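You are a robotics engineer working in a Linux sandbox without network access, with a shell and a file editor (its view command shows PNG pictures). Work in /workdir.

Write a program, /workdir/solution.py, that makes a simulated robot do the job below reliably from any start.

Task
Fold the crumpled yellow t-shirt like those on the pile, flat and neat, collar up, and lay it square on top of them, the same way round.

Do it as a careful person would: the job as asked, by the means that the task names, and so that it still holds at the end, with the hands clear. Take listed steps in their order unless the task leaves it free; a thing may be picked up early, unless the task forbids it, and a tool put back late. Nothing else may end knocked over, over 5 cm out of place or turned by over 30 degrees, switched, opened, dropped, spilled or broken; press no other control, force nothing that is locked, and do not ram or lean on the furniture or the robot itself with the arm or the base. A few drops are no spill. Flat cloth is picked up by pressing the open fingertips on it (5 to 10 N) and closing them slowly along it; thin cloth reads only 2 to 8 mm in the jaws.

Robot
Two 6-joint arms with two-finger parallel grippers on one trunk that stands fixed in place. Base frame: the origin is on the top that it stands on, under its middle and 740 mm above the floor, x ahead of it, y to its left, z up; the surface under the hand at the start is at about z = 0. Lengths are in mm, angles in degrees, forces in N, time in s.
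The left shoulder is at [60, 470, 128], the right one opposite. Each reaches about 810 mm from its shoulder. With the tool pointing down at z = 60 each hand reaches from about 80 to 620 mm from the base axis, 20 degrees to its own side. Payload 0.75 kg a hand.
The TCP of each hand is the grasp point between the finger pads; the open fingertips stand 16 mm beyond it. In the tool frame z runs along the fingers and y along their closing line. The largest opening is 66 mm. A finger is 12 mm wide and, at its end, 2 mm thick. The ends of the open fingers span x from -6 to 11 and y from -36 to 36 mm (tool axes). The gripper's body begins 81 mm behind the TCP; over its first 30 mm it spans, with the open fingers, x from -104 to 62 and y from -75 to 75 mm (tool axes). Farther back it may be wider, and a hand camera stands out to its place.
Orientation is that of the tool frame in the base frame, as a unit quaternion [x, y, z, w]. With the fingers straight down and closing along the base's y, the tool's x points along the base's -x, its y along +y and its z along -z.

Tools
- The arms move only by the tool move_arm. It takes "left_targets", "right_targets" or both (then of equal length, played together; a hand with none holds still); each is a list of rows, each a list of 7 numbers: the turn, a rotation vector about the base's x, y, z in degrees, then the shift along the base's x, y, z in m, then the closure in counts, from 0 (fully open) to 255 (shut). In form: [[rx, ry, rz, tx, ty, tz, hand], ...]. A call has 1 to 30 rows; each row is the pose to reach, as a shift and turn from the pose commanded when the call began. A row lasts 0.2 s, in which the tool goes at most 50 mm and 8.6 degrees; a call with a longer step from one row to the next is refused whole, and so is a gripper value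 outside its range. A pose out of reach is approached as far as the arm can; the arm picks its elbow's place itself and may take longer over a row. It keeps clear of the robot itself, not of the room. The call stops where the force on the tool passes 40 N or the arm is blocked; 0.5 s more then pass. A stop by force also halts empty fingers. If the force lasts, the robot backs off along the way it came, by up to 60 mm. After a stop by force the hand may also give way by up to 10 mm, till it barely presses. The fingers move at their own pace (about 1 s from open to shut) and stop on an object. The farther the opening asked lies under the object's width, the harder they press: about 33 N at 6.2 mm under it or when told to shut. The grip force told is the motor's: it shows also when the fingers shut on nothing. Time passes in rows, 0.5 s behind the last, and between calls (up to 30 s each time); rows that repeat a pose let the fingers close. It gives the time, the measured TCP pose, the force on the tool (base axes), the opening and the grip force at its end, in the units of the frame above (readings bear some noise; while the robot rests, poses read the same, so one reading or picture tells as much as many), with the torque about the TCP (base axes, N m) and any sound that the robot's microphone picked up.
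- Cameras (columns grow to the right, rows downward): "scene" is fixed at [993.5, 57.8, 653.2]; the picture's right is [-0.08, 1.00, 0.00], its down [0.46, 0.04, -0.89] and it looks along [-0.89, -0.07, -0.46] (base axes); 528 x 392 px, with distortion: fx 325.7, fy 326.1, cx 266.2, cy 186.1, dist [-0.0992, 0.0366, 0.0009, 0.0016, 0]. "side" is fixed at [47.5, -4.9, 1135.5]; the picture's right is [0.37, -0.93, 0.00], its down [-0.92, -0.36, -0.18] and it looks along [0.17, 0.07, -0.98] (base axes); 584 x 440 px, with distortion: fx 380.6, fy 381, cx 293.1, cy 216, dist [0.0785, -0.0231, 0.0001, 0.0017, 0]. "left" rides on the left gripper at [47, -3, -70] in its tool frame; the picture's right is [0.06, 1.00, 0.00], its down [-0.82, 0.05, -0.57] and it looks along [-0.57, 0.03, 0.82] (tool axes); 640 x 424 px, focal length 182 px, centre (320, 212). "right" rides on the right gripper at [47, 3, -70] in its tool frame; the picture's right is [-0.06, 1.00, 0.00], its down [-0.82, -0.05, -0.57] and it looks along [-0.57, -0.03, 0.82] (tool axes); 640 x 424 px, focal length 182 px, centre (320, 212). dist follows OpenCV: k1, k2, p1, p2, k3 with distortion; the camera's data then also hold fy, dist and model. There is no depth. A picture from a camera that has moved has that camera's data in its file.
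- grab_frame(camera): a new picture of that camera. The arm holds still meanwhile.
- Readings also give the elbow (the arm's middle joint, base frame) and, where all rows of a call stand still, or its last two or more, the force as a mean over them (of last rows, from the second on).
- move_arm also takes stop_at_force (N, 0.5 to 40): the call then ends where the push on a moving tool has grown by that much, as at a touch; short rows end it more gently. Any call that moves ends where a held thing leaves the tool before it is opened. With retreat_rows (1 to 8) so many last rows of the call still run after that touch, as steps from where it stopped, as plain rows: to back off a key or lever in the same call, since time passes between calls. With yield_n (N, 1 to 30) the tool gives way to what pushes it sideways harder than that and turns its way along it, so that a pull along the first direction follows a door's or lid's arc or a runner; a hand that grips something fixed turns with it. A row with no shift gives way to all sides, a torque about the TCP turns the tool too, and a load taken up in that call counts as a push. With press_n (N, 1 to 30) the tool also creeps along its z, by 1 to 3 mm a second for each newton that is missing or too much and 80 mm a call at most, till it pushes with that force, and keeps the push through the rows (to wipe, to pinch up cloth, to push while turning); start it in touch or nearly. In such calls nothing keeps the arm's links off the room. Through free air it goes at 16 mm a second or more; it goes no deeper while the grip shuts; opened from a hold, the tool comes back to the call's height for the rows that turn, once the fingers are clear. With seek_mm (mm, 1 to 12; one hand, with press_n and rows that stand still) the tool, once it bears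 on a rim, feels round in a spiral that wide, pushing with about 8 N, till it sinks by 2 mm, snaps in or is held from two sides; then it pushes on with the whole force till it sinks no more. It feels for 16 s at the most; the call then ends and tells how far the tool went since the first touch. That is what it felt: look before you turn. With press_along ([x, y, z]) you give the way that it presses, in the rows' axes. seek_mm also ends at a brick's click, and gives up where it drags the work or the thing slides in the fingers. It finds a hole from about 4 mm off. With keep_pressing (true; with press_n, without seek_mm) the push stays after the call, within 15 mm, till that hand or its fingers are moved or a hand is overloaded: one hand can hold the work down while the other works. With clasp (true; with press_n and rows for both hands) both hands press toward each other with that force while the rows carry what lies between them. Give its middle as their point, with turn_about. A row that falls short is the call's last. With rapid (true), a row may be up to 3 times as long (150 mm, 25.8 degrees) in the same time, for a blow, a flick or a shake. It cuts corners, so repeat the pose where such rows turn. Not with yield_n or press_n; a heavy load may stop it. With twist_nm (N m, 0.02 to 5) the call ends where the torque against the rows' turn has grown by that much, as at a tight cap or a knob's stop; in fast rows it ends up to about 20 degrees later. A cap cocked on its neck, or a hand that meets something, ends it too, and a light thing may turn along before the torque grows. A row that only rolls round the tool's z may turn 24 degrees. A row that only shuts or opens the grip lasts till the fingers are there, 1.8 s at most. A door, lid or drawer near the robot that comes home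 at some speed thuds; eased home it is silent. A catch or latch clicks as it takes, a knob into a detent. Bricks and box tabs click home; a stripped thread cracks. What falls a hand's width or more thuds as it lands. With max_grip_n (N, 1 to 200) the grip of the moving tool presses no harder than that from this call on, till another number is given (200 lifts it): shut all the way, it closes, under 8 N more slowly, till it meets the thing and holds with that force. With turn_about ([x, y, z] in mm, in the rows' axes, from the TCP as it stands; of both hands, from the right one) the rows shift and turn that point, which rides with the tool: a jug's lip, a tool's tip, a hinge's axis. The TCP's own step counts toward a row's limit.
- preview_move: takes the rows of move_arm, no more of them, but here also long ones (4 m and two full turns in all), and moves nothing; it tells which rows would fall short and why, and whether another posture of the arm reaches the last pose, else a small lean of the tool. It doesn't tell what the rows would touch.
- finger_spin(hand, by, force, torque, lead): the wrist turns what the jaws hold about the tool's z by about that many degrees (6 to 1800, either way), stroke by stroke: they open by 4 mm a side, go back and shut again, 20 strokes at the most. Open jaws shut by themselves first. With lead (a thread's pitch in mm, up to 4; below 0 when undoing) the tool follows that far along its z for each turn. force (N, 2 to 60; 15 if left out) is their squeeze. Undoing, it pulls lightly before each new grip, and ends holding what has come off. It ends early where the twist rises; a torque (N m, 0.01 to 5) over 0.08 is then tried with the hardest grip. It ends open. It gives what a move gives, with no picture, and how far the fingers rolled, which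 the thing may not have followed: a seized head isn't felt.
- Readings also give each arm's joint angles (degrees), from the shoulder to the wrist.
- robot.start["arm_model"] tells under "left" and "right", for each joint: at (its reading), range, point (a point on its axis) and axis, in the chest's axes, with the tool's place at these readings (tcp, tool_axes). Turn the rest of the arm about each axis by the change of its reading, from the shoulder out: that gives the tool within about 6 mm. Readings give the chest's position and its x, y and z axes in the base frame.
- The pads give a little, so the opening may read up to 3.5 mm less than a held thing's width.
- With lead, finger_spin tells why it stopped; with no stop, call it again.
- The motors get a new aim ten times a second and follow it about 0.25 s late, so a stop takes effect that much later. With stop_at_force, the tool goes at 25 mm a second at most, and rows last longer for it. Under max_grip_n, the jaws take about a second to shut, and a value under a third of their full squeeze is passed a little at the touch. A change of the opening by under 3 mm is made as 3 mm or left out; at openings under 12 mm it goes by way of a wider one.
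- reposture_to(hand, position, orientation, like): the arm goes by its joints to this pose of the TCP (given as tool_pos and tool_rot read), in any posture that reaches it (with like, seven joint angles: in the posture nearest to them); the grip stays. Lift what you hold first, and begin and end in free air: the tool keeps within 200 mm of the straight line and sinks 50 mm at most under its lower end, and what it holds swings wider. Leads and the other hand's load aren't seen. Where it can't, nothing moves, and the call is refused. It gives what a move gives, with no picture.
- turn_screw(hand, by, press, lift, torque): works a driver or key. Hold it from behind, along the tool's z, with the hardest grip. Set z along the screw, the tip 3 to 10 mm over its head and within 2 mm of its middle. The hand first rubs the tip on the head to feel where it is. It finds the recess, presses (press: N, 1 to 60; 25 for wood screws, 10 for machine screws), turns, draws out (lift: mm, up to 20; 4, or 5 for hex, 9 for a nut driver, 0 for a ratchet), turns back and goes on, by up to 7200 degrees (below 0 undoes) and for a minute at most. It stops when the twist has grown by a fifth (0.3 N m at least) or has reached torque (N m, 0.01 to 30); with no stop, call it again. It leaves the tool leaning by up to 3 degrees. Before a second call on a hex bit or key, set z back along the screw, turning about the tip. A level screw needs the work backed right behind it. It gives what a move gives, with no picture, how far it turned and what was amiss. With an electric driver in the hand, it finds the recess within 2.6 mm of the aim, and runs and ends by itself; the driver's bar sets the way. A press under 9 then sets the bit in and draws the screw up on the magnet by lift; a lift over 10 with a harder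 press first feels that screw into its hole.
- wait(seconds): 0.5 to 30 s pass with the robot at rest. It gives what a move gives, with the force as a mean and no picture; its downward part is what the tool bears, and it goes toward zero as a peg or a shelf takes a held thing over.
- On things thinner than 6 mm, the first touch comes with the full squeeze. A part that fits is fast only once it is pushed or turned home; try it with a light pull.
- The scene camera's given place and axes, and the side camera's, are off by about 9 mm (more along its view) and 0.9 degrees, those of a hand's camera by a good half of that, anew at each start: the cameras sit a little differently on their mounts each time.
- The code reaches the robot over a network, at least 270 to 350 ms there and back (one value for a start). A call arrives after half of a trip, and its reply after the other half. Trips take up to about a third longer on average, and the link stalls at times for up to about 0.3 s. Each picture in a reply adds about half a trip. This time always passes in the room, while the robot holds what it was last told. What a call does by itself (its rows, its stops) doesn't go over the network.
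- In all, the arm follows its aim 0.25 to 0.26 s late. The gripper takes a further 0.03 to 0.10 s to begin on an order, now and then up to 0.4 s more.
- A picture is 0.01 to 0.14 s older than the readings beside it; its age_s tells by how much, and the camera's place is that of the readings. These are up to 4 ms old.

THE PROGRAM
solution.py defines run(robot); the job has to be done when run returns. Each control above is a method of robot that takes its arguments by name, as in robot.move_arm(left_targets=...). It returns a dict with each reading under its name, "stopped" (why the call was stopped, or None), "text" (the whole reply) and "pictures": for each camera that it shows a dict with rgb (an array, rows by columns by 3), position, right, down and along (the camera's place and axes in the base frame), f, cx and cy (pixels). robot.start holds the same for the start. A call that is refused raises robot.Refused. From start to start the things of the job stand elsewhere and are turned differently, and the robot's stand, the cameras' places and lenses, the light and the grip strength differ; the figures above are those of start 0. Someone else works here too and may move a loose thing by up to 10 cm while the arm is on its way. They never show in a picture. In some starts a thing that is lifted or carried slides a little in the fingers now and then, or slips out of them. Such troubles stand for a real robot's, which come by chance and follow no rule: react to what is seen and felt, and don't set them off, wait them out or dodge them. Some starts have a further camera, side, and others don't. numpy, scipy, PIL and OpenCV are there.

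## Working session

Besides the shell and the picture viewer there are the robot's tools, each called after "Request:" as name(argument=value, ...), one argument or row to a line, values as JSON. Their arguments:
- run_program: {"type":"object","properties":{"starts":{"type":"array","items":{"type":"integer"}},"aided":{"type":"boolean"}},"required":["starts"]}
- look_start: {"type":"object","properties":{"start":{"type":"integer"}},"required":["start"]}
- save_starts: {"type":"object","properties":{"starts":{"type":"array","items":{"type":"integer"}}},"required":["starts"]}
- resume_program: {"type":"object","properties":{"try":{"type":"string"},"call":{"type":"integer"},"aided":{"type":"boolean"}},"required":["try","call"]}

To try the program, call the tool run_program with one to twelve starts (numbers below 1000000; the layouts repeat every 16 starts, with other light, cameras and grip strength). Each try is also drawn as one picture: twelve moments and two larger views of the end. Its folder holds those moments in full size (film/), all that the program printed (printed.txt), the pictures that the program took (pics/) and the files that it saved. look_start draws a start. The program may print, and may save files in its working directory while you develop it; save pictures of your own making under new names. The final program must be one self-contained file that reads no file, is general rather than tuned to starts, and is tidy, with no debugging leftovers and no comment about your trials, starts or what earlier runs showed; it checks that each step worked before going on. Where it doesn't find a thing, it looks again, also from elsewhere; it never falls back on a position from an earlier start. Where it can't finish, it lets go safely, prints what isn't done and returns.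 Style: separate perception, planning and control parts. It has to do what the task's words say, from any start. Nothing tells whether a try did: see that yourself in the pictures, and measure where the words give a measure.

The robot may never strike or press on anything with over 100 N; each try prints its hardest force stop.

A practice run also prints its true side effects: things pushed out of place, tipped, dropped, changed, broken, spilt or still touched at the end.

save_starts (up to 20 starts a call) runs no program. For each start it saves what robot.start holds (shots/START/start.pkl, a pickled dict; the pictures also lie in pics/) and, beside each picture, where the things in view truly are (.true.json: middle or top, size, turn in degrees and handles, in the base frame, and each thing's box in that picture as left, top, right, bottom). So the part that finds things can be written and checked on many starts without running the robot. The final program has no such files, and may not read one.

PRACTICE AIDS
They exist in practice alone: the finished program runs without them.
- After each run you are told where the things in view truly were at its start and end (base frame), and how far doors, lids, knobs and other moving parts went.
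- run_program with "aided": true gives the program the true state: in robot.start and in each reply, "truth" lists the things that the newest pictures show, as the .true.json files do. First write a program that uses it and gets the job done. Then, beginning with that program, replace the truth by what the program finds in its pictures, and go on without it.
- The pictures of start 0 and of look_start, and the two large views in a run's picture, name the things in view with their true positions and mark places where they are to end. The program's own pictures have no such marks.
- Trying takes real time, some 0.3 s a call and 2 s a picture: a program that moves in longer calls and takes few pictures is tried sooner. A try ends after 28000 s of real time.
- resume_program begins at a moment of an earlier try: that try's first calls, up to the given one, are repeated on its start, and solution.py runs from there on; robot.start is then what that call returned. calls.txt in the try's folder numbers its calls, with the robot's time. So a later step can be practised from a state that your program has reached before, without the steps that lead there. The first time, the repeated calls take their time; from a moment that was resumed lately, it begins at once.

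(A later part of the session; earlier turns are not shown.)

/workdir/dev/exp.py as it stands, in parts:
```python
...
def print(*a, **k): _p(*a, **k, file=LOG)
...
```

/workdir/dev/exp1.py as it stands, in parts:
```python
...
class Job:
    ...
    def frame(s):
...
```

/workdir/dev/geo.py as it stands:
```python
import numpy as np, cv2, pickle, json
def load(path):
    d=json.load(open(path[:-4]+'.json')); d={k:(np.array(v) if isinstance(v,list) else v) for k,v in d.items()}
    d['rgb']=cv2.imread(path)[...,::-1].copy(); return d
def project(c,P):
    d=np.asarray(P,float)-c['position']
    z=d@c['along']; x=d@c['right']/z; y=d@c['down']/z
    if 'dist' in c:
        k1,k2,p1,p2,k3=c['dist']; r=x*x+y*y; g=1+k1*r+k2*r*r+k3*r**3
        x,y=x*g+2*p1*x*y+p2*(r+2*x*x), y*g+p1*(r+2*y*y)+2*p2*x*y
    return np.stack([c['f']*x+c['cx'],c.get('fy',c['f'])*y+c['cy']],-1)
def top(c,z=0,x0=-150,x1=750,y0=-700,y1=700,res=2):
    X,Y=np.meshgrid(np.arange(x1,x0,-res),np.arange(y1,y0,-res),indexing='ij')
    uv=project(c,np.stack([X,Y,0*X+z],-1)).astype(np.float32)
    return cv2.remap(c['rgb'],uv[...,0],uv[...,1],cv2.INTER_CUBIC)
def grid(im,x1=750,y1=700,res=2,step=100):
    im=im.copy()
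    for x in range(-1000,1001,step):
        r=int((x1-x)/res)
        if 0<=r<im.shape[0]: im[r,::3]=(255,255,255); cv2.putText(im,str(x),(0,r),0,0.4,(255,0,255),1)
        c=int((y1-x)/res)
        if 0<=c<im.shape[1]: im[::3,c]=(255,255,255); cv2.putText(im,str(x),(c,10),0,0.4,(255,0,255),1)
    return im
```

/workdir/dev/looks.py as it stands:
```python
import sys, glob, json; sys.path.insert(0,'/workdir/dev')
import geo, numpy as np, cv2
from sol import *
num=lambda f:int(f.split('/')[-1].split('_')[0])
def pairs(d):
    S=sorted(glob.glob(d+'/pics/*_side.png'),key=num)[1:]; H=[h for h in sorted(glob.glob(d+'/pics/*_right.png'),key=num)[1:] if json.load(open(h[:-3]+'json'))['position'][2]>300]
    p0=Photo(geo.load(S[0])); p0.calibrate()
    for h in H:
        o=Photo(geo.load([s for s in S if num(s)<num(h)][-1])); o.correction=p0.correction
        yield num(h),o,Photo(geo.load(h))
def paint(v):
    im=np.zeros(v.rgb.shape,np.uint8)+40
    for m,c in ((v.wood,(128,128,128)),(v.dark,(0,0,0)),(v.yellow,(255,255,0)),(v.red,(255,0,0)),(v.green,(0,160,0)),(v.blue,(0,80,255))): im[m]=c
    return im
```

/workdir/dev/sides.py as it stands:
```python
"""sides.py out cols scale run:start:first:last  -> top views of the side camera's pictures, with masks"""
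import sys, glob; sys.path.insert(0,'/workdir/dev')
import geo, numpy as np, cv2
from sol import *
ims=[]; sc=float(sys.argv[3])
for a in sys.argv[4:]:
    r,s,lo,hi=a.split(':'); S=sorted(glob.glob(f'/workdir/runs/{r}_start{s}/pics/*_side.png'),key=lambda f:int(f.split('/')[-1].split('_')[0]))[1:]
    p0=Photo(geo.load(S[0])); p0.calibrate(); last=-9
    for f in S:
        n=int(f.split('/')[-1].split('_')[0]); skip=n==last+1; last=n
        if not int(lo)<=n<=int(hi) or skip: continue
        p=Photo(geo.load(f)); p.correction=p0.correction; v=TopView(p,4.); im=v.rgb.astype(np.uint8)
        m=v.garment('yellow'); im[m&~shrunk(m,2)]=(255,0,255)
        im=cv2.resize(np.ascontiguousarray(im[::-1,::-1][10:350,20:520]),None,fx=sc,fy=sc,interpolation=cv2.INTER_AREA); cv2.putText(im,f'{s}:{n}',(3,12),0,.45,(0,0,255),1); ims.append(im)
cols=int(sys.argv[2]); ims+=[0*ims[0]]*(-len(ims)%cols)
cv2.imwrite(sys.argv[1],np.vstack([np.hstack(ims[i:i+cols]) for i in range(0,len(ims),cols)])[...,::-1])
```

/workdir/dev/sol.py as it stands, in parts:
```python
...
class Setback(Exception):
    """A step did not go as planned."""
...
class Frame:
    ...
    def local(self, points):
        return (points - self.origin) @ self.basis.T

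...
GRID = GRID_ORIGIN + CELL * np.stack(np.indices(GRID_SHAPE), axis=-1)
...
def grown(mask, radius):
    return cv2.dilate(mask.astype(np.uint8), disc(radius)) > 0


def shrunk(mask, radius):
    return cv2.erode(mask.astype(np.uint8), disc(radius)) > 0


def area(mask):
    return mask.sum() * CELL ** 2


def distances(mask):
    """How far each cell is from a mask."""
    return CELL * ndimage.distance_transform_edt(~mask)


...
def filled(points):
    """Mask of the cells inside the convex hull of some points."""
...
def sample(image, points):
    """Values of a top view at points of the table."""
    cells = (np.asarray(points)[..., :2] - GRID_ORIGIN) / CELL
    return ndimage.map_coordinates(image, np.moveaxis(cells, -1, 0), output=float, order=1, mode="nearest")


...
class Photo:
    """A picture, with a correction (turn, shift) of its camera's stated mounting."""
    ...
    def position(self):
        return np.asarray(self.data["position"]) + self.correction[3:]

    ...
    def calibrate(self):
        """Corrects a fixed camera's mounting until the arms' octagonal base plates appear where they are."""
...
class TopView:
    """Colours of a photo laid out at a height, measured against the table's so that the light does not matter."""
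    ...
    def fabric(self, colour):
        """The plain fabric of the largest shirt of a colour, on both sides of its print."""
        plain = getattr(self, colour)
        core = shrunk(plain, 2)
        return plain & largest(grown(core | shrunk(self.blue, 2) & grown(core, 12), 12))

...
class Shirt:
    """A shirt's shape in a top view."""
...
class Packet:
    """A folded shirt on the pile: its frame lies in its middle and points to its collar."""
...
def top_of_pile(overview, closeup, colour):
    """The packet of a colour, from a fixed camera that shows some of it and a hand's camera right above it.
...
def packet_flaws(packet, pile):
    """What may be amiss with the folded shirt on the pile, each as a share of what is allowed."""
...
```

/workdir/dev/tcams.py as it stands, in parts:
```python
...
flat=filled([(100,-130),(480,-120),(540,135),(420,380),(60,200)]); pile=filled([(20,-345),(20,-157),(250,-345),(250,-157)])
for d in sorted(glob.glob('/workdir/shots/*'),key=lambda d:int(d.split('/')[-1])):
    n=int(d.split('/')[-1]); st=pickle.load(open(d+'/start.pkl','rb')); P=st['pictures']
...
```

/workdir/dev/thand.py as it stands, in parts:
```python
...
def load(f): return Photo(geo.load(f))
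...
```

View /workdir/view/a.png

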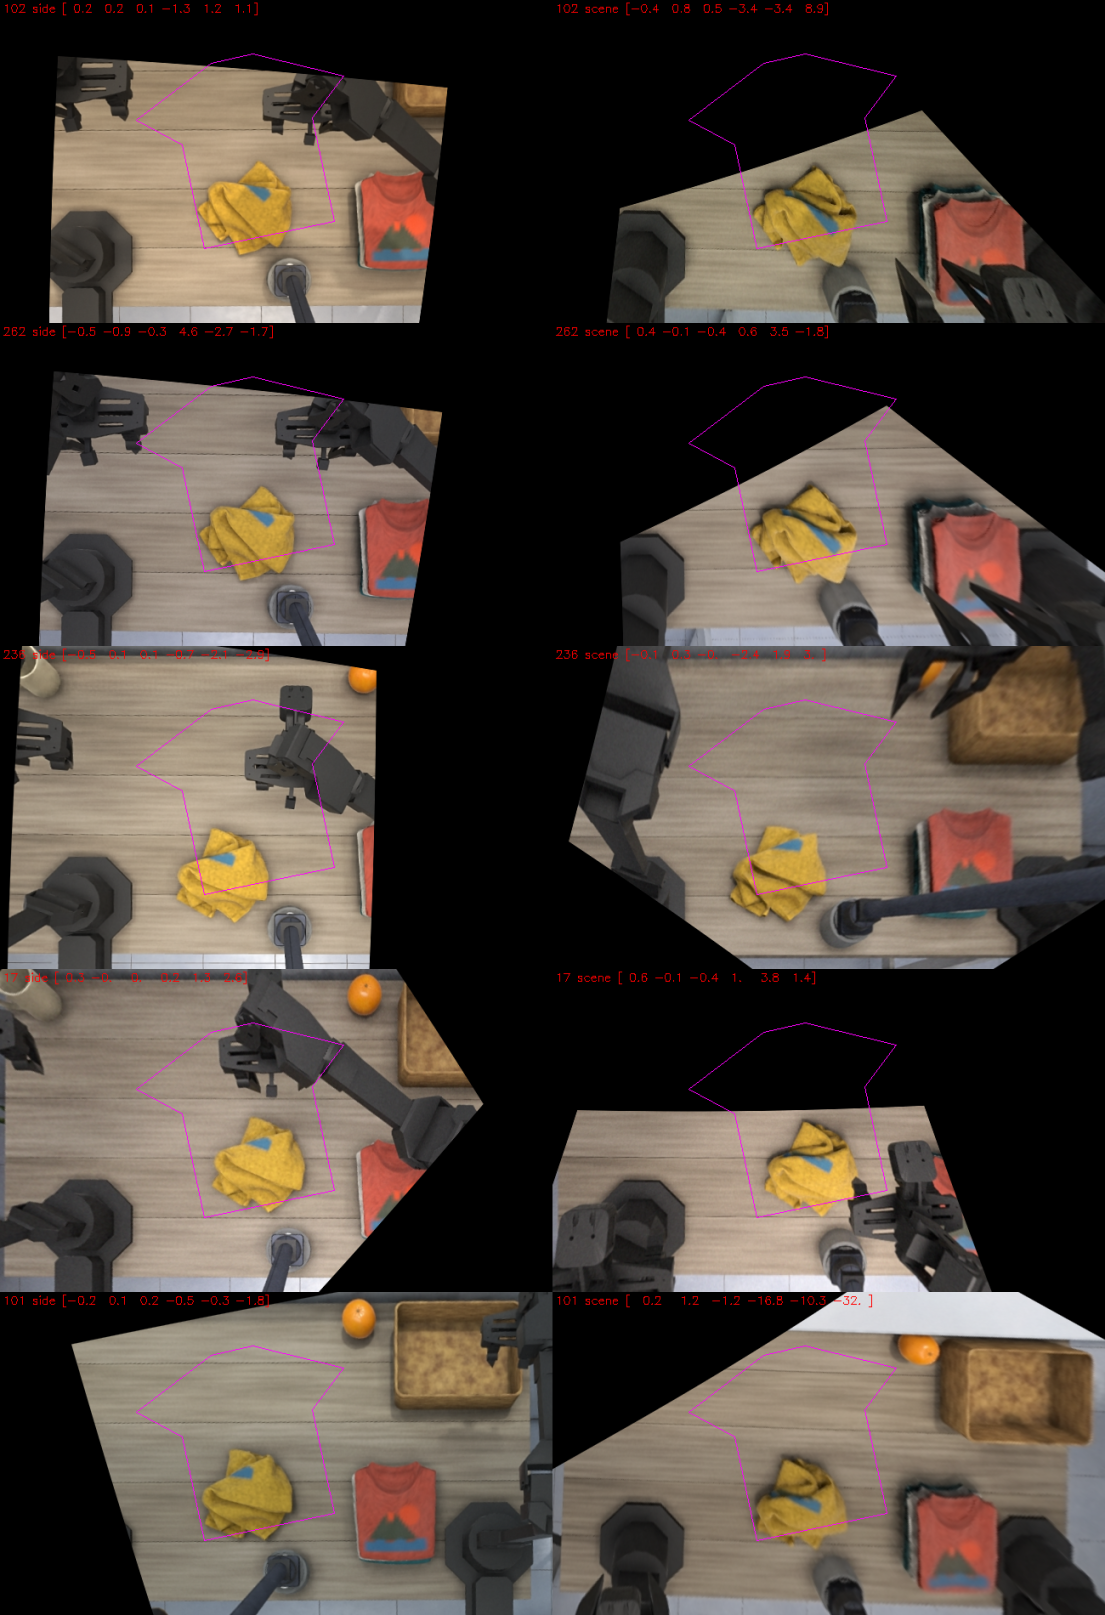

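```bash
cd /workdir; cat > dev/tside.py <<'E'
import sys; sys.path.insert(0,'/workdir/dev')
from looks import *
np.set_printoptions(precision=0, suppress=True, linewidth=220)
def aligned(closeup, far, colour, height):
    closeup.correction=np.zeros(6)
    near = TopView(closeup, height).fabric(colour)
    edge = far.fabric(colour)
    edge = GRID[grown(edge, 2) & ~shrunk(edge, 2) & shrunk(far.seen, 8)]
    if area(near) < 8000 or not len(edge): raise Setback('no')
    outside = cv2.GaussianBlur(distances(near) - distances(~near), (0, 0), 1)
    lens = closeup.position(); points=np.c_[edge, np.full(len(edge), height)]
    def misfit(guess):
        rays = Rotation.from_rotvec(guess[:3], degrees=True).inv().apply(points - lens - (0,0,guess[3]))
        return np.r_[sample(outside, lens - rays * (lens[2]-height) / rays[:, 2:]), guess]
    fit = least_squares(misfit, np.zeros(4), x_scale=(1, 1, 1, 10))
    fit = least_squares(misfit, fit.x, x_scale=(1, 1, 1, 10), loss="soft_l1", f_scale=2)
    closeup.correction[[0,1,2,5]] = fit.x
    v=TopView(closeup,height); v.fit=np.r_[fit.x,10*np.median(np.abs(fit.fun))]
    return v
def tell(p,pile):
    try: fl=' '.join('%5.2f'%v for v in packet_flaws(p,pile).values())
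    except Setback as e: fl=str(e)
    return f'{p.size} {pile.frame.local(p.frame.origin)} {fl}'
for d in sorted(sum([glob.glob(f'/workdir/runs/{r}_start*') for r in sys.argv[1:]],[])):
    piles=None
    for n,o,c in pairs(d):
        on=area(TopView(o,60.).yellow&filled([(40,-330),(40,-170),(230,-330),(230,-170)]))>8000
        col,h=('yellow',72.) if on else ('red',54.); P=[]; far=TopView(o,h); fit=''
        for k in range(3):
            try:
                c.correction=np.zeros(6)
                if k==0: P.append(top_of_pile(o,c,col))
                if k==1: v=aligned(c,far,col,h); fit=v.fit; P.append(Packet(Shirt(v,col),62))
                if k==2: P.append(Packet(Shirt(far,col),62))
            except Setback as e: P.append(None)
        if not on:
            if piles is None or None in piles: print(d[-12:],n,'RED',*[p and f'{p.frame.origin} {p.frame.axis:.1f} {p.size} {p.fill:.2f} {p.band_length:.0f} |' for p in P],fit)
            piles=P
        else:
            for k in range(3):
                if P[k] and piles[k]: print('    ',n,['old ','near','side'][k],tell(P[k],piles[k]),fit if k==1 else '')
E
python3 dev/tside.py 022 2>&1 | cut -c1-190
```

```text
022_start100 5 RED [ 135. -252.] 0.6 [178. 216.] 0.95 122 | [ 133. -251.] 1.0 [180. 217.] 0.94 124 | [ 133. -252.] 1.0 [180. 218.] 0.93 122 | [ 0.  1. -4.  6. 14.]
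     100 old  [181. 224.] [ 4. -5.]  0.31  0.83  0.00  0.01  0.45  0.22  0.28  0.53 
     100 near [184. 225.] [ 4. -4.]  0.14  0.76  0.00  0.03  0.45  0.01  0.32  0.53 [ 0.  1. -3.  2. 16.]
     100 side [186. 228.] [ 5. -6.]  0.21  0.78  0.25  0.02  0.67  0.22  0.29  0.80 
022_start101 5 RED [ 132. -252.] 0.9 [178. 215.] 0.95 124 | [ 132. -252.] 1.1 [179. 217.] 0.94 126 | [ 131. -252.] 1.1 [180. 217.] 0.94 122 | [ 2.  0.  1.  0. 14.]
     138 old  [191. 225.] [2. 1.]  0.27  0.71  0.00  1.02  0.74  0.37  0.39  0.00 
     138 near [195. 230.] [2. 3.]  0.43  0.77  0.00  0.96  0.77  0.21  0.30  0.00 [ 2. -0.  1. -7. 15.]
     138 side [197. 231.] [3. 3.]  0.53  0.87  0.30  0.94  0.95  0.14  0.32  0.00 
     323 old  [195. 236.] [ 2. -3.]  0.76  0.67  0.00  0.21  0.63  0.88  0.82  1.07 
     323 near [198. 240.] [ 2. -2.]  0.91  0.67  0.00  0.16  0.70  1.08  0.91  1.07 [ 2. -0.  1. -2. 19.]
     323 side [200. 242.] [ 3. -3.]  0.95  0.67  0.00  0.00  0.80  0.89  0.94  1.20 
022_start102 6 RED [ 137. -253.] 1.8 [180. 216.] 0.94 123 | [ 135. -247.] 1.5 [180. 215.] 0.94 122 | [ 135. -236.] -2.0 [162. 216.] 0.89 110 | [ 1.  1.  1.  7. 14.]
022_start103 5 RED [ 131. -248.] 1.4 [176. 211.] 0.94 120 | [ 133. -252.] 1.6 [180. 216.] 0.94 124 | [ 133. -253.] 2.0 [178. 217.] 0.94 122 | [  1.   0.   1. -11.  15.]
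     89 old  [172. 216.] [9. 4.]  0.56  1.46  0.59  0.32  0.78 -0.43  0.35  0.67 
     89 near [180. 223.] [6. 5.]  0.37  1.25  0.61  0.38  0.81 -0.42  0.30  0.53 [  1.  -0.   2. -15.  28.]
     89 side [182. 221.] [7. 5.]  0.18  1.36  0.50  0.42  0.92  0.23  0.21  0.40 
022_start104 5 RED [ 133. -251.] 1.7 [180. 215.] 0.94 124 | [ 133. -252.] 1.9 [183. 219.] 0.94 126 | [ 133. -252.] 1.9 [181. 220.] 0.95 124 | [-3. -2. -5. -1. 15.]
     137 old  [194. 219.] [7. 2.]  0.39  0.85  0.00  0.31  0.66 -0.29  0.14  0.80 
     137 near [197. 224.] [2. 3.]  0.47  0.72  0.00  0.37  0.58 -0.31  0.16  0.80 [-4. -2. -4. -7. 19.]
     137 side [200. 227.] [4. 3.]  0.63  0.83  0.42  0.40  0.88 -0.44  0.43  0.67 
022_start105 5 RED [ 134. -254.] 1.3 [183. 217.] 0.94 126 | [ 133. -252.] 0.8 [180. 217.] 0.94 124 | [ 133. -252.] 1.3 [179. 217.] 0.94 122 | [ 3.  3. -0. 12. 13.]
     222 old  [190. 222.] [ -8. -32.] the collar does not show at the shirt's far end 
     222 near [190. 222.] [ -8. -31.]  0.21  1.80  0.63  0.38  0.88  0.02  0.35  0.27 [ 2.  3. -0.  8. 17.]
     222 side [191. 225.] [ -6. -32.]  0.29  1.87  0.93  0.44  1.05  0.01  0.34  0.27 
     307 old  [179. 221.] [  0. -25.]  0.58  1.32  0.00  0.06  0.53  0.49  0.54  1.07 
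     307 near [179. 220.] [ -1. -24.]  0.50  1.31  0.00  0.03  0.54  0.30  0.42  1.07 [ 2.  4. -1.  9. 17.]
     307 side [176. 221.] [  0. -23.]  0.58  1.26  0.25  0.29  0.40  0.31  0.42  0.80 
     406 old  [217. 228.] [ -4. -19.]  1.52  1.38  0.25  0.39  1.42  0.10  0.47  1.73 
     406 near [216. 226.] [ -4. -18.]  1.54  1.34  0.17  0.41  1.53  0.09  0.43  1.73 [ 2.  4. -0. 14. 15.]
     406 side [218. 226.] [ -4. -18.]  1.73  1.34  0.50  0.31  1.60  0.09  0.40  1.87 
022_start106 5 RED [ 131. -250.] 0.7 [175. 211.] 0.94 120 | [ 134. -251.] 0.9 [180. 217.] 0.94 124 | [ 133. -251.] 1.2 [180. 217.] 0.94 122 | [  2.   0.  -2. -10.  14.]
     98 old  [187. 223.] [5. 3.]  0.31  0.78  0.00  0.60  0.43 -0.01  0.33  0.27 
     98 near [194. 231.] [5. 4.]  0.43  0.73  0.00  0.62  0.41 -0.02  0.35  0.27 [  2.  -0.  -2. -14.  18.]
     98 side [199. 229.] [5. 4.]  0.67  0.78  0.26  0.52  0.52  0.43  0.44  0.40 
022_start107 5 RED [ 133. -251.] 1.0 [177. 214.] 0.94 122 | [ 133. -252.] 0.9 [179. 216.] 0.94 122 | [ 133. -252.] 1.3 [179. 217.] 0.94 122 | [-1. -1. -2. -2. 14.]
     96 old  [189. 222.] [ 1. -2.]  0.23  0.60  0.00  0.05  0.74 -0.22  0.27  0.00 
     96 near [192. 226.] [-0. -1.]  0.34  0.57  0.00  0.05  0.76 -0.43  0.29  0.13 [-1. -2. -2. -6. 15.]
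     96 side [192. 228.] [-0. -1.]  0.33  0.57  0.00  0.11  0.78 -0.20  0.25  0.40 
022_start108 6 RED [ 133. -254.] 1.5 [180. 216.] 0.94 124 | [ 133. -253.] 1.7 [181. 217.] 0.94 124 | [ 132. -253.] 1.8 [180. 218.] 0.94 124 | [-1. -3. -2.  1. 15.]
     86 old  [177. 218.] [ 3. -2.]  0.50  0.70  0.33  1.06  0.15 -0.69  0.29  0.53 
     86 near [179. 220.] [ 3. -2.]  0.48  0.69  0.33  1.07  0.12 -0.70  0.31  0.40 [-1. -3. -1.  1. 21.]
     86 side [185. 219.] [ 5. -3.]  0.32  0.88  0.56  0.96  0.49 -0.42  0.23  0.27 
     190 old  [218. 251.] [  4. -13.]  1.80  1.53  0.00  0.10  1.59  0.42  4.30  3.20 
     190 near [219. 254.] [  4. -13.]  1.80  1.55  0.19  0.04  1.56  0.45  4.43  3.20 [-1. -3.  0.  2. 33.]
     190 side [228. 250.] [ 10. -12.] the collar does not show at the shirt's far end 
     269 old  [196. 218.] [-0. -5.]  0.55  0.76  0.00  0.74  1.04  0.21  0.31  1.47 
     269 near [199. 223.] [-4. -4.]  0.67  0.91  0.00  0.69  0.97 -0.20  0.35  1.47 [-2. -3. -1. -3. 19.]
     269 side [198. 224.] [-2. -5.]  0.64  0.67  0.58  0.44  1.02 -0.39  0.31  1.20 
     386 old  [200. 225.] [ 7. -9.] the collar does not show at the shirt's far end 
     386 near [203. 230.] [ 3. -8.] the collar does not show at the shirt's far end [-1. -3. -0. -3. 21.]
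     386 side [205. 230.] [ 8. -8.] the collar does not show at the shirt's far end 
     484 old  [193. 230.] [1. 1.]  0.47  0.62  0.00  0.49  1.29  0.08  1.69  0.00 
     484 near [197. 235.] [-2.  1.]  0.55  0.73  0.00  0.47  1.21 -0.11  1.73  0.00 [-1. -3. -0. -2. 28.]
     484 side [202. 230.] [1. 1.]  0.81  0.61  0.53  0.16  1.25 -0.04  1.58  0.13 
022_start109 5 RED [ 132. -252.] 1.3 [178. 213.] 0.94 122 | [ 133. -253.] 1.2 [180. 215.] 0.94 124 | [ 132. -253.] 1.3 [179. 217.] 0.94 122 | [-2. -3. -4. -2. 15.]
     143 old  [183. 218.] [3. 5.]  0.13  0.67  0.00  0.61  0.47  0.17  0.39  0.13 
     143 near [188. 222.] [1. 7.]  0.12  0.71  0.00  0.62  0.51 -0.04  0.43  0.13 [ -3.  -4.  -3. -11.  16.]
     143 side [188. 224.] [1. 7.]  0.15  0.76  0.51  0.58  0.59 -0.28  0.57  0.13 
022_start110 5 RED None None [ 133. -252.] 1.4 [179. 217.] 0.94 122 | [ 0. -1.  2. -9. 14.]
022_start110 10 RED None None [ 133. -252.] 1.3 [179. 217.] 0.94 122 | [  0.  -1.   2. -10.  15.]
022_start110 15 RED None None [ 133. -252.] 1.4 [179. 217.] 0.94 122 | [ 0. -1.  2. -9. 15.]
022_start110 20 RED None [ 132. -251.] -40.0 [243. 242.] 0.62 34 | [ 133. -252.] 1.4 [179. 217.] 0.94 122 | [ 0. -1.  2. -9. 15.]
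022_start110 25 RED [ 132. -249.] 1.4 [176. 211.] 0.94 122 | [ 133. -251.] 0.9 [180. 216.] 0.94 124 | [ 133. -252.] 1.3 [179. 217.] 0.94 122 | [ 0. -1.  1. -9. 15.]
     124 side [172. 221.] [2. 8.]  0.77  1.05  0.58  1.06  0.55  1.31  0.81  0.67 
     128 near [171. 222.] [-0.  7.]  0.94  1.06  0.50  0.83  0.63  7.69  0.45  0.80 [ -0.  -1.   2. -11.  24.]
     128 side [172. 221.] [2. 8.]  0.76  1.05  0.58  1.05  0.56  1.31  0.81  0.67 
022_start110 196 RED [ 131. -247.] -3.0 [181. 212.] 0.91 36 | [ 133. -251.] 1.3 [181. 215.] 0.94 60 | [ 133. -252.] 1.3 [179. 217.] 0.94 122 | [ 0. -1.  2. -9. 14.]
     219 side [188. 224.] [ 3. -4.]  0.12  0.36  0.00  0.19  0.17  0.02  0.27  0.27 
     223 side [188. 224.] [ 3. -4.]  0.11  0.36  0.00  0.20  0.16  0.02  0.27  0.27 
     304 side [183. 236.] [ 3. -5.]  0.65  1.07  0.49  2.11  0.24  0.59  0.28  0.53 
     308 side [182. 236.] [ 3. -5.]  0.65  1.07  0.49  2.11  0.23  0.46  0.25  0.53 
     446 side [226. 222.] [-3. -0.]  2.22  1.41  0.00  0.66  0.23  0.12  0.47  0.27 
     450 side [226. 222.] [-3. -0.]  2.22  1.41  0.00  0.65  0.24  0.12  0.48  0.27 
022_start111 5 RED [ 131. -250.] 1.4 [177. 211.] 0.94 120 | [ 134. -252.] 1.5 [180. 216.] 0.93 124 | [ 132. -252.] 1.5 [178. 217.] 0.94 122 | [-4. -2.  1. -6. 17.]
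     98 old  [196. 213.] [-2.  9.]  0.73  0.77  0.19  0.08  1.08 -0.03  0.36  0.67 
     98 near [202. 221.] [-4. 12.]  0.89  0.84  0.19  0.14  1.10  0.18  0.27  0.67 [ -4.  -3.   3. -11.  27.]
     98 side [208. 220.] [-1. 11.]  1.24  0.81  0.72  0.09  1.40  0.47  0.47  0.53 
     284 old  [193. 221.] [-1.  4.]  0.57  0.66  0.00  0.34  0.78 -0.06  0.26  0.27 
     284 near [199. 228.] [-4.  7.]  0.71  0.75  0.00  0.41  0.77  0.12  0.26  0.27 [ -4.  -3.   3. -12.  21.]
     284 side [200. 227.] [-3.  7.]  0.82  0.65  0.51  0.33  0.87  0.18  0.36  0.27 
```

```bash
cd /workdir; rm -f view/*.png; python3 - <<'E'
import pickle,glob,numpy as np
P=np.array([pickle.load(open(d+'/start.pkl','rb'))['pictures']['side']['position'] for d in glob.glob('shots/*')]); print(P.min(0),P.max(0),P.mean(0))
E
ls runs/022_start101/pics/*.png | sed 's/.*\///' | tr '\n' ' ' | cut -c1-2500; echo; awk 'NR>=150 && NR<=215' runs/022_start101/calls.txt | tr '\n' ';'; echo; tail -22 runs/022_start105/calls.txt | tr '\n' ';'; python3 dev/sides.py view/a.png 5 0.55 022:101:140:270 022:105:405:520
```

```text
[-284.3 -298.4  867.9] [ 121.9  335.  1470.8] [ -35.34411765  -44.39926471 1108.11691176]
000_left.png 000_right.png 000_scene.png 000_side.png 002_side.png 003_side.png 005_right.png 008_side.png 015_side.png 022_side.png 032_side.png 042_side.png 052_side.png 053_side.png 060_side.png 067_side.png 075_side.png 086_side.png 094_side.png 103_side.png 104_side.png 107_right.png 111_left.png 112_right.png 114_left.png 116_right.png 125_side.png 132_side.png 136_side.png 138_right.png 140_side.png 147_side.png 153_side.png 159_side.png 166_side.png 175_side.png 183_side.png 191_side.png 192_side.png 194_right.png 199_left.png 200_right.png 202_left.png 203_right.png 208_side.png 214_side.png 222_side.png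 227_side.png 233_side.png 239_side.png 246_side.png 255_side.png 260_side.png 266_side.png 272_side.png 281_side.png 289_side.png 298_side.png 299_side.png 301_right.png 306_left.png 307_right.png 309_left.png 310_right.png 318_side.png 321_side.png 323_right.png 

150 378.8 s move_arm;151 381.4 s move_arm;152 384.0 s move_arm;153 385.4 s move_arm;154 388.4 s move_arm;155 388.7 s grab_frame;156 389.3 s grab_frame;157 391.4 s move_arm;158 391.8 s grab_frame;159 393.8 s move_arm;160 397.2 s move_arm;161 399.1 s move_arm;162 399.4 s grab_frame;163 400.0 s grab_frame;164 402.8 s move_arm;165 403.2 s grab_frame;166 403.7 s grab_frame;167 407.2 s move_arm;168 408.3 s move_arm;169 410.6 s move_arm;170 413.6 s move_arm;171 413.9 s grab_frame;172 416.9 s move_arm;173 419.4 s move_arm;174 423.1 s move_arm;175 428.0 s move_arm;176 428.4 s grab_frame;177 431.6 s move_arm;178 438.5 s move_arm;179 440.3 s move_arm;180 441.7 s move_arm;181 443.6 s move_arm;182 446.2 s move_arm;183 446.5 s grab_frame;184 448.9 s move_arm;185 455.7 s move_arm;186 459.2 s move_arm;187 464.2 s move_arm;188 464.4 s grab_frame;189 467.8 s move_arm;190 474.8 s move_arm;191 477.4 s move_arm;192 480.9 s move_arm;193 481.2 s grab_frame;194 483.1 s move_arm;195 485.2 s move_arm;196 487.9 s move_arm;197 490.7 s move_arm;198 494.2 s move_arm;199 494.6 s grab_frame;200 496.7 s move_arm;201 499.1 s move_arm;202 501.4 s move_arm;203 504.3 s move_arm;204 507.9 s move_arm;205 508.2 s grab_frame;206 510.7 s move_arm;207 513.1 s move_arm;208 520.5 s move_arm;209 523.9 s move_arm;210 529.1 s move_arm;211 531.8 s move_arm;212 534.1 s move_arm;213 534.4 s grab_frame;214 537.8 s move_arm;215 540.0 s move_arm;
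342 867.5 s grab_frame;343 868.0 s grab_frame;344 871.0 s move_arm;345 874.4 s move_arm;346 875.4 s move_arm;347 876.6 s move_arm;348 878.2 s move_arm;349 879.6 s move_arm;350 881.5 s move_arm;351 881.8 s grab_frame;352 885.1 s move_arm;353 888.0 s move_arm;354 888.3 s grab_frame;355 890.6 s move_arm;356 890.9 s grab_frame;357 892.9 s move_arm;358 893.6 s grab_frame;359 896.1 s move_arm;360 897.7 s move_arm;361 903.6 s move_arm;362 905.0 s move_arm;363 907.7 s move_arm;
```

View /workdir/view/a.png

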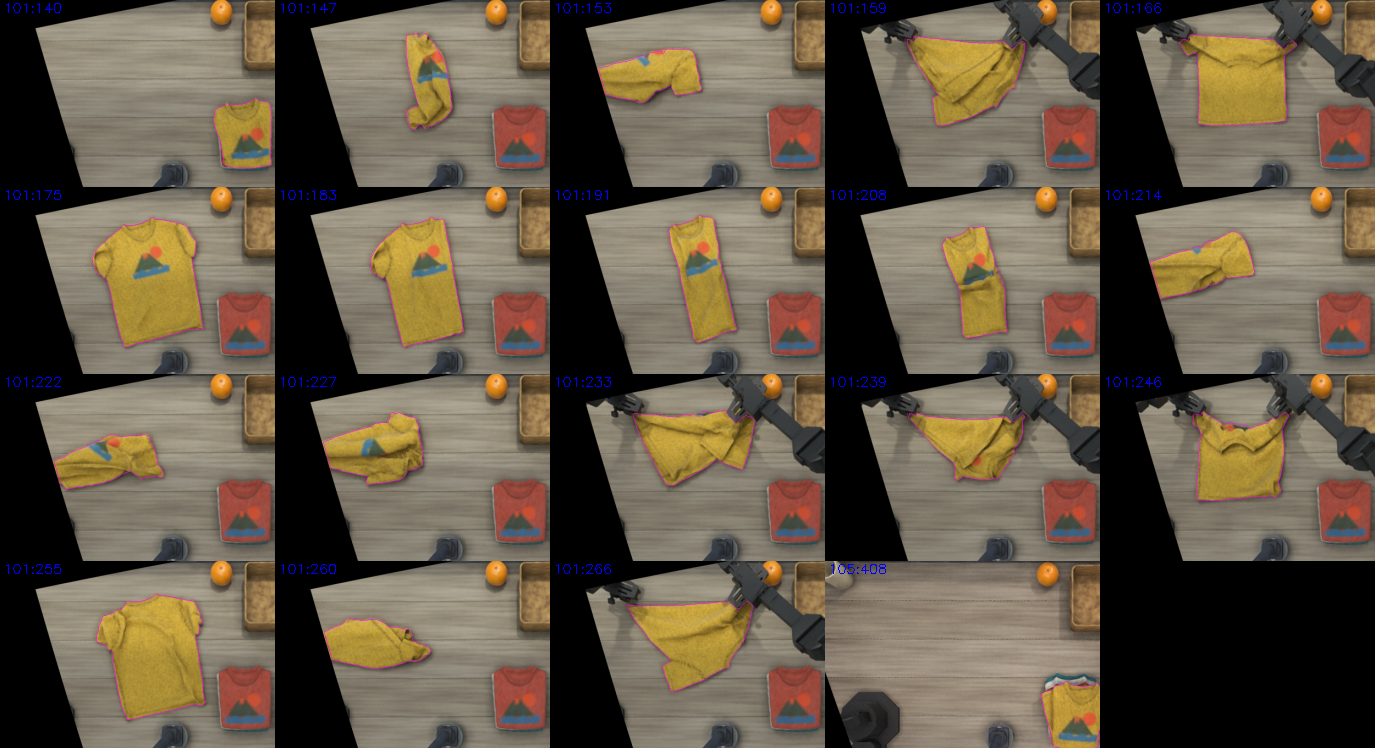

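```bash
cd /workdir; rm -f view/*.png; cat > dev/tpile4.py <<'E'
import sys, pickle; sys.path.insert(0,'/workdir/dev')
from looks import *
from multiprocessing import Pool
np.set_printoptions(precision=1, suppress=True, linewidth=220)
def one(d):
    n=int(d.split('/')[-1]); P=pickle.load(open(d+'/start.pkl','rb'))['pictures']
    p=Photo(P['side']); p.calibrate(); v=TopView(p,54.); im=v.rgb[20:220,90:310].astype(np.uint8).copy()
    try:
        s=Shirt(v,'red'); cut=not v.seen[grown(s.mask,4)].all(); k=Packet(s,62); r=[*k.frame.origin,k.frame.axis,*k.size,100*k.fill,k.band_length,cut]
        e=(s.mask&~shrunk(s.mask,2))[20:220,90:310]; im[e]=(0,255,0)
    except Setback as e: r=[np.nan]*8
    im=np.ascontiguousarray(im[::-1,::-1]); cv2.putText(im,str(n),(3,14),0,.5,(255,255,0))
    return n,np.array(r,float),im,P['side']['position']
R=Pool(4).map(one,sorted(glob.glob('/workdir/shots/*'))); A=np.array([r[1] for r in R]); m=np.nanmedian(A,0); print(m,1.48*np.nanmedian(abs(A-m),0))
bad=[r for r in R if not (abs(r[1]-m)<(6,6,2,6,6,2.5,6,.5)).all()]
for r in bad: print(r[0],r[1],r[3])
ims=[r[2] for r in bad]; cols=6; ims+=[0*ims[0]]*(-len(ims)%cols)
cv2.imwrite('/workdir/view/a.png',np.vstack([np.hstack(ims[i:i+cols]) for i in range(0,len(ims),cols)])[...,::-1])
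E
nproc; time python3 dev/tpile4.py
```

```text
2
[ 132.5 -252.3    1.3  179.2  217.1   94.1  122.2    0. ] [0.9 0.5 0.3 0.8 0.6 0.3 0.1 0. ]
102 [ 134.7 -235.8    1.7  155.3  215.4   89.7  110.4    1. ] [ 63.3 108.2 912.5]
17 [nan nan nan nan nan nan nan nan] [  7.7 -86.6 867.9]
236 [nan nan nan nan nan nan nan nan] [113.   36.8 926.2]
243 [ 131.1 -242.5   -2.4  177.9  215.3   80.7  103.8    1. ] [ 17.6 199.1 947.5]
255 [ 129.7 -252.5    1.3  178.3  216.6   84.2  122.3    1. ] [-80.3 -13.4 903. ]
262 [ 125.4 -225.7   -3.7  132.9  219.3   84.7   75.3    1. ] [ 53.7 150.5 907.8]
27 [ 130.  -244.8   15.6  191.8  234.7   72.6  121.8    0. ] [ 20.  101.7 944.1]
999 [ 125.2 -250.1   -1.6  181.5  212.6   80.9  121.9    1. ] [-182.5 -108.6 1236.7]
real	0m15.217s
user	0m26.830s
sys	0m2.256s
```

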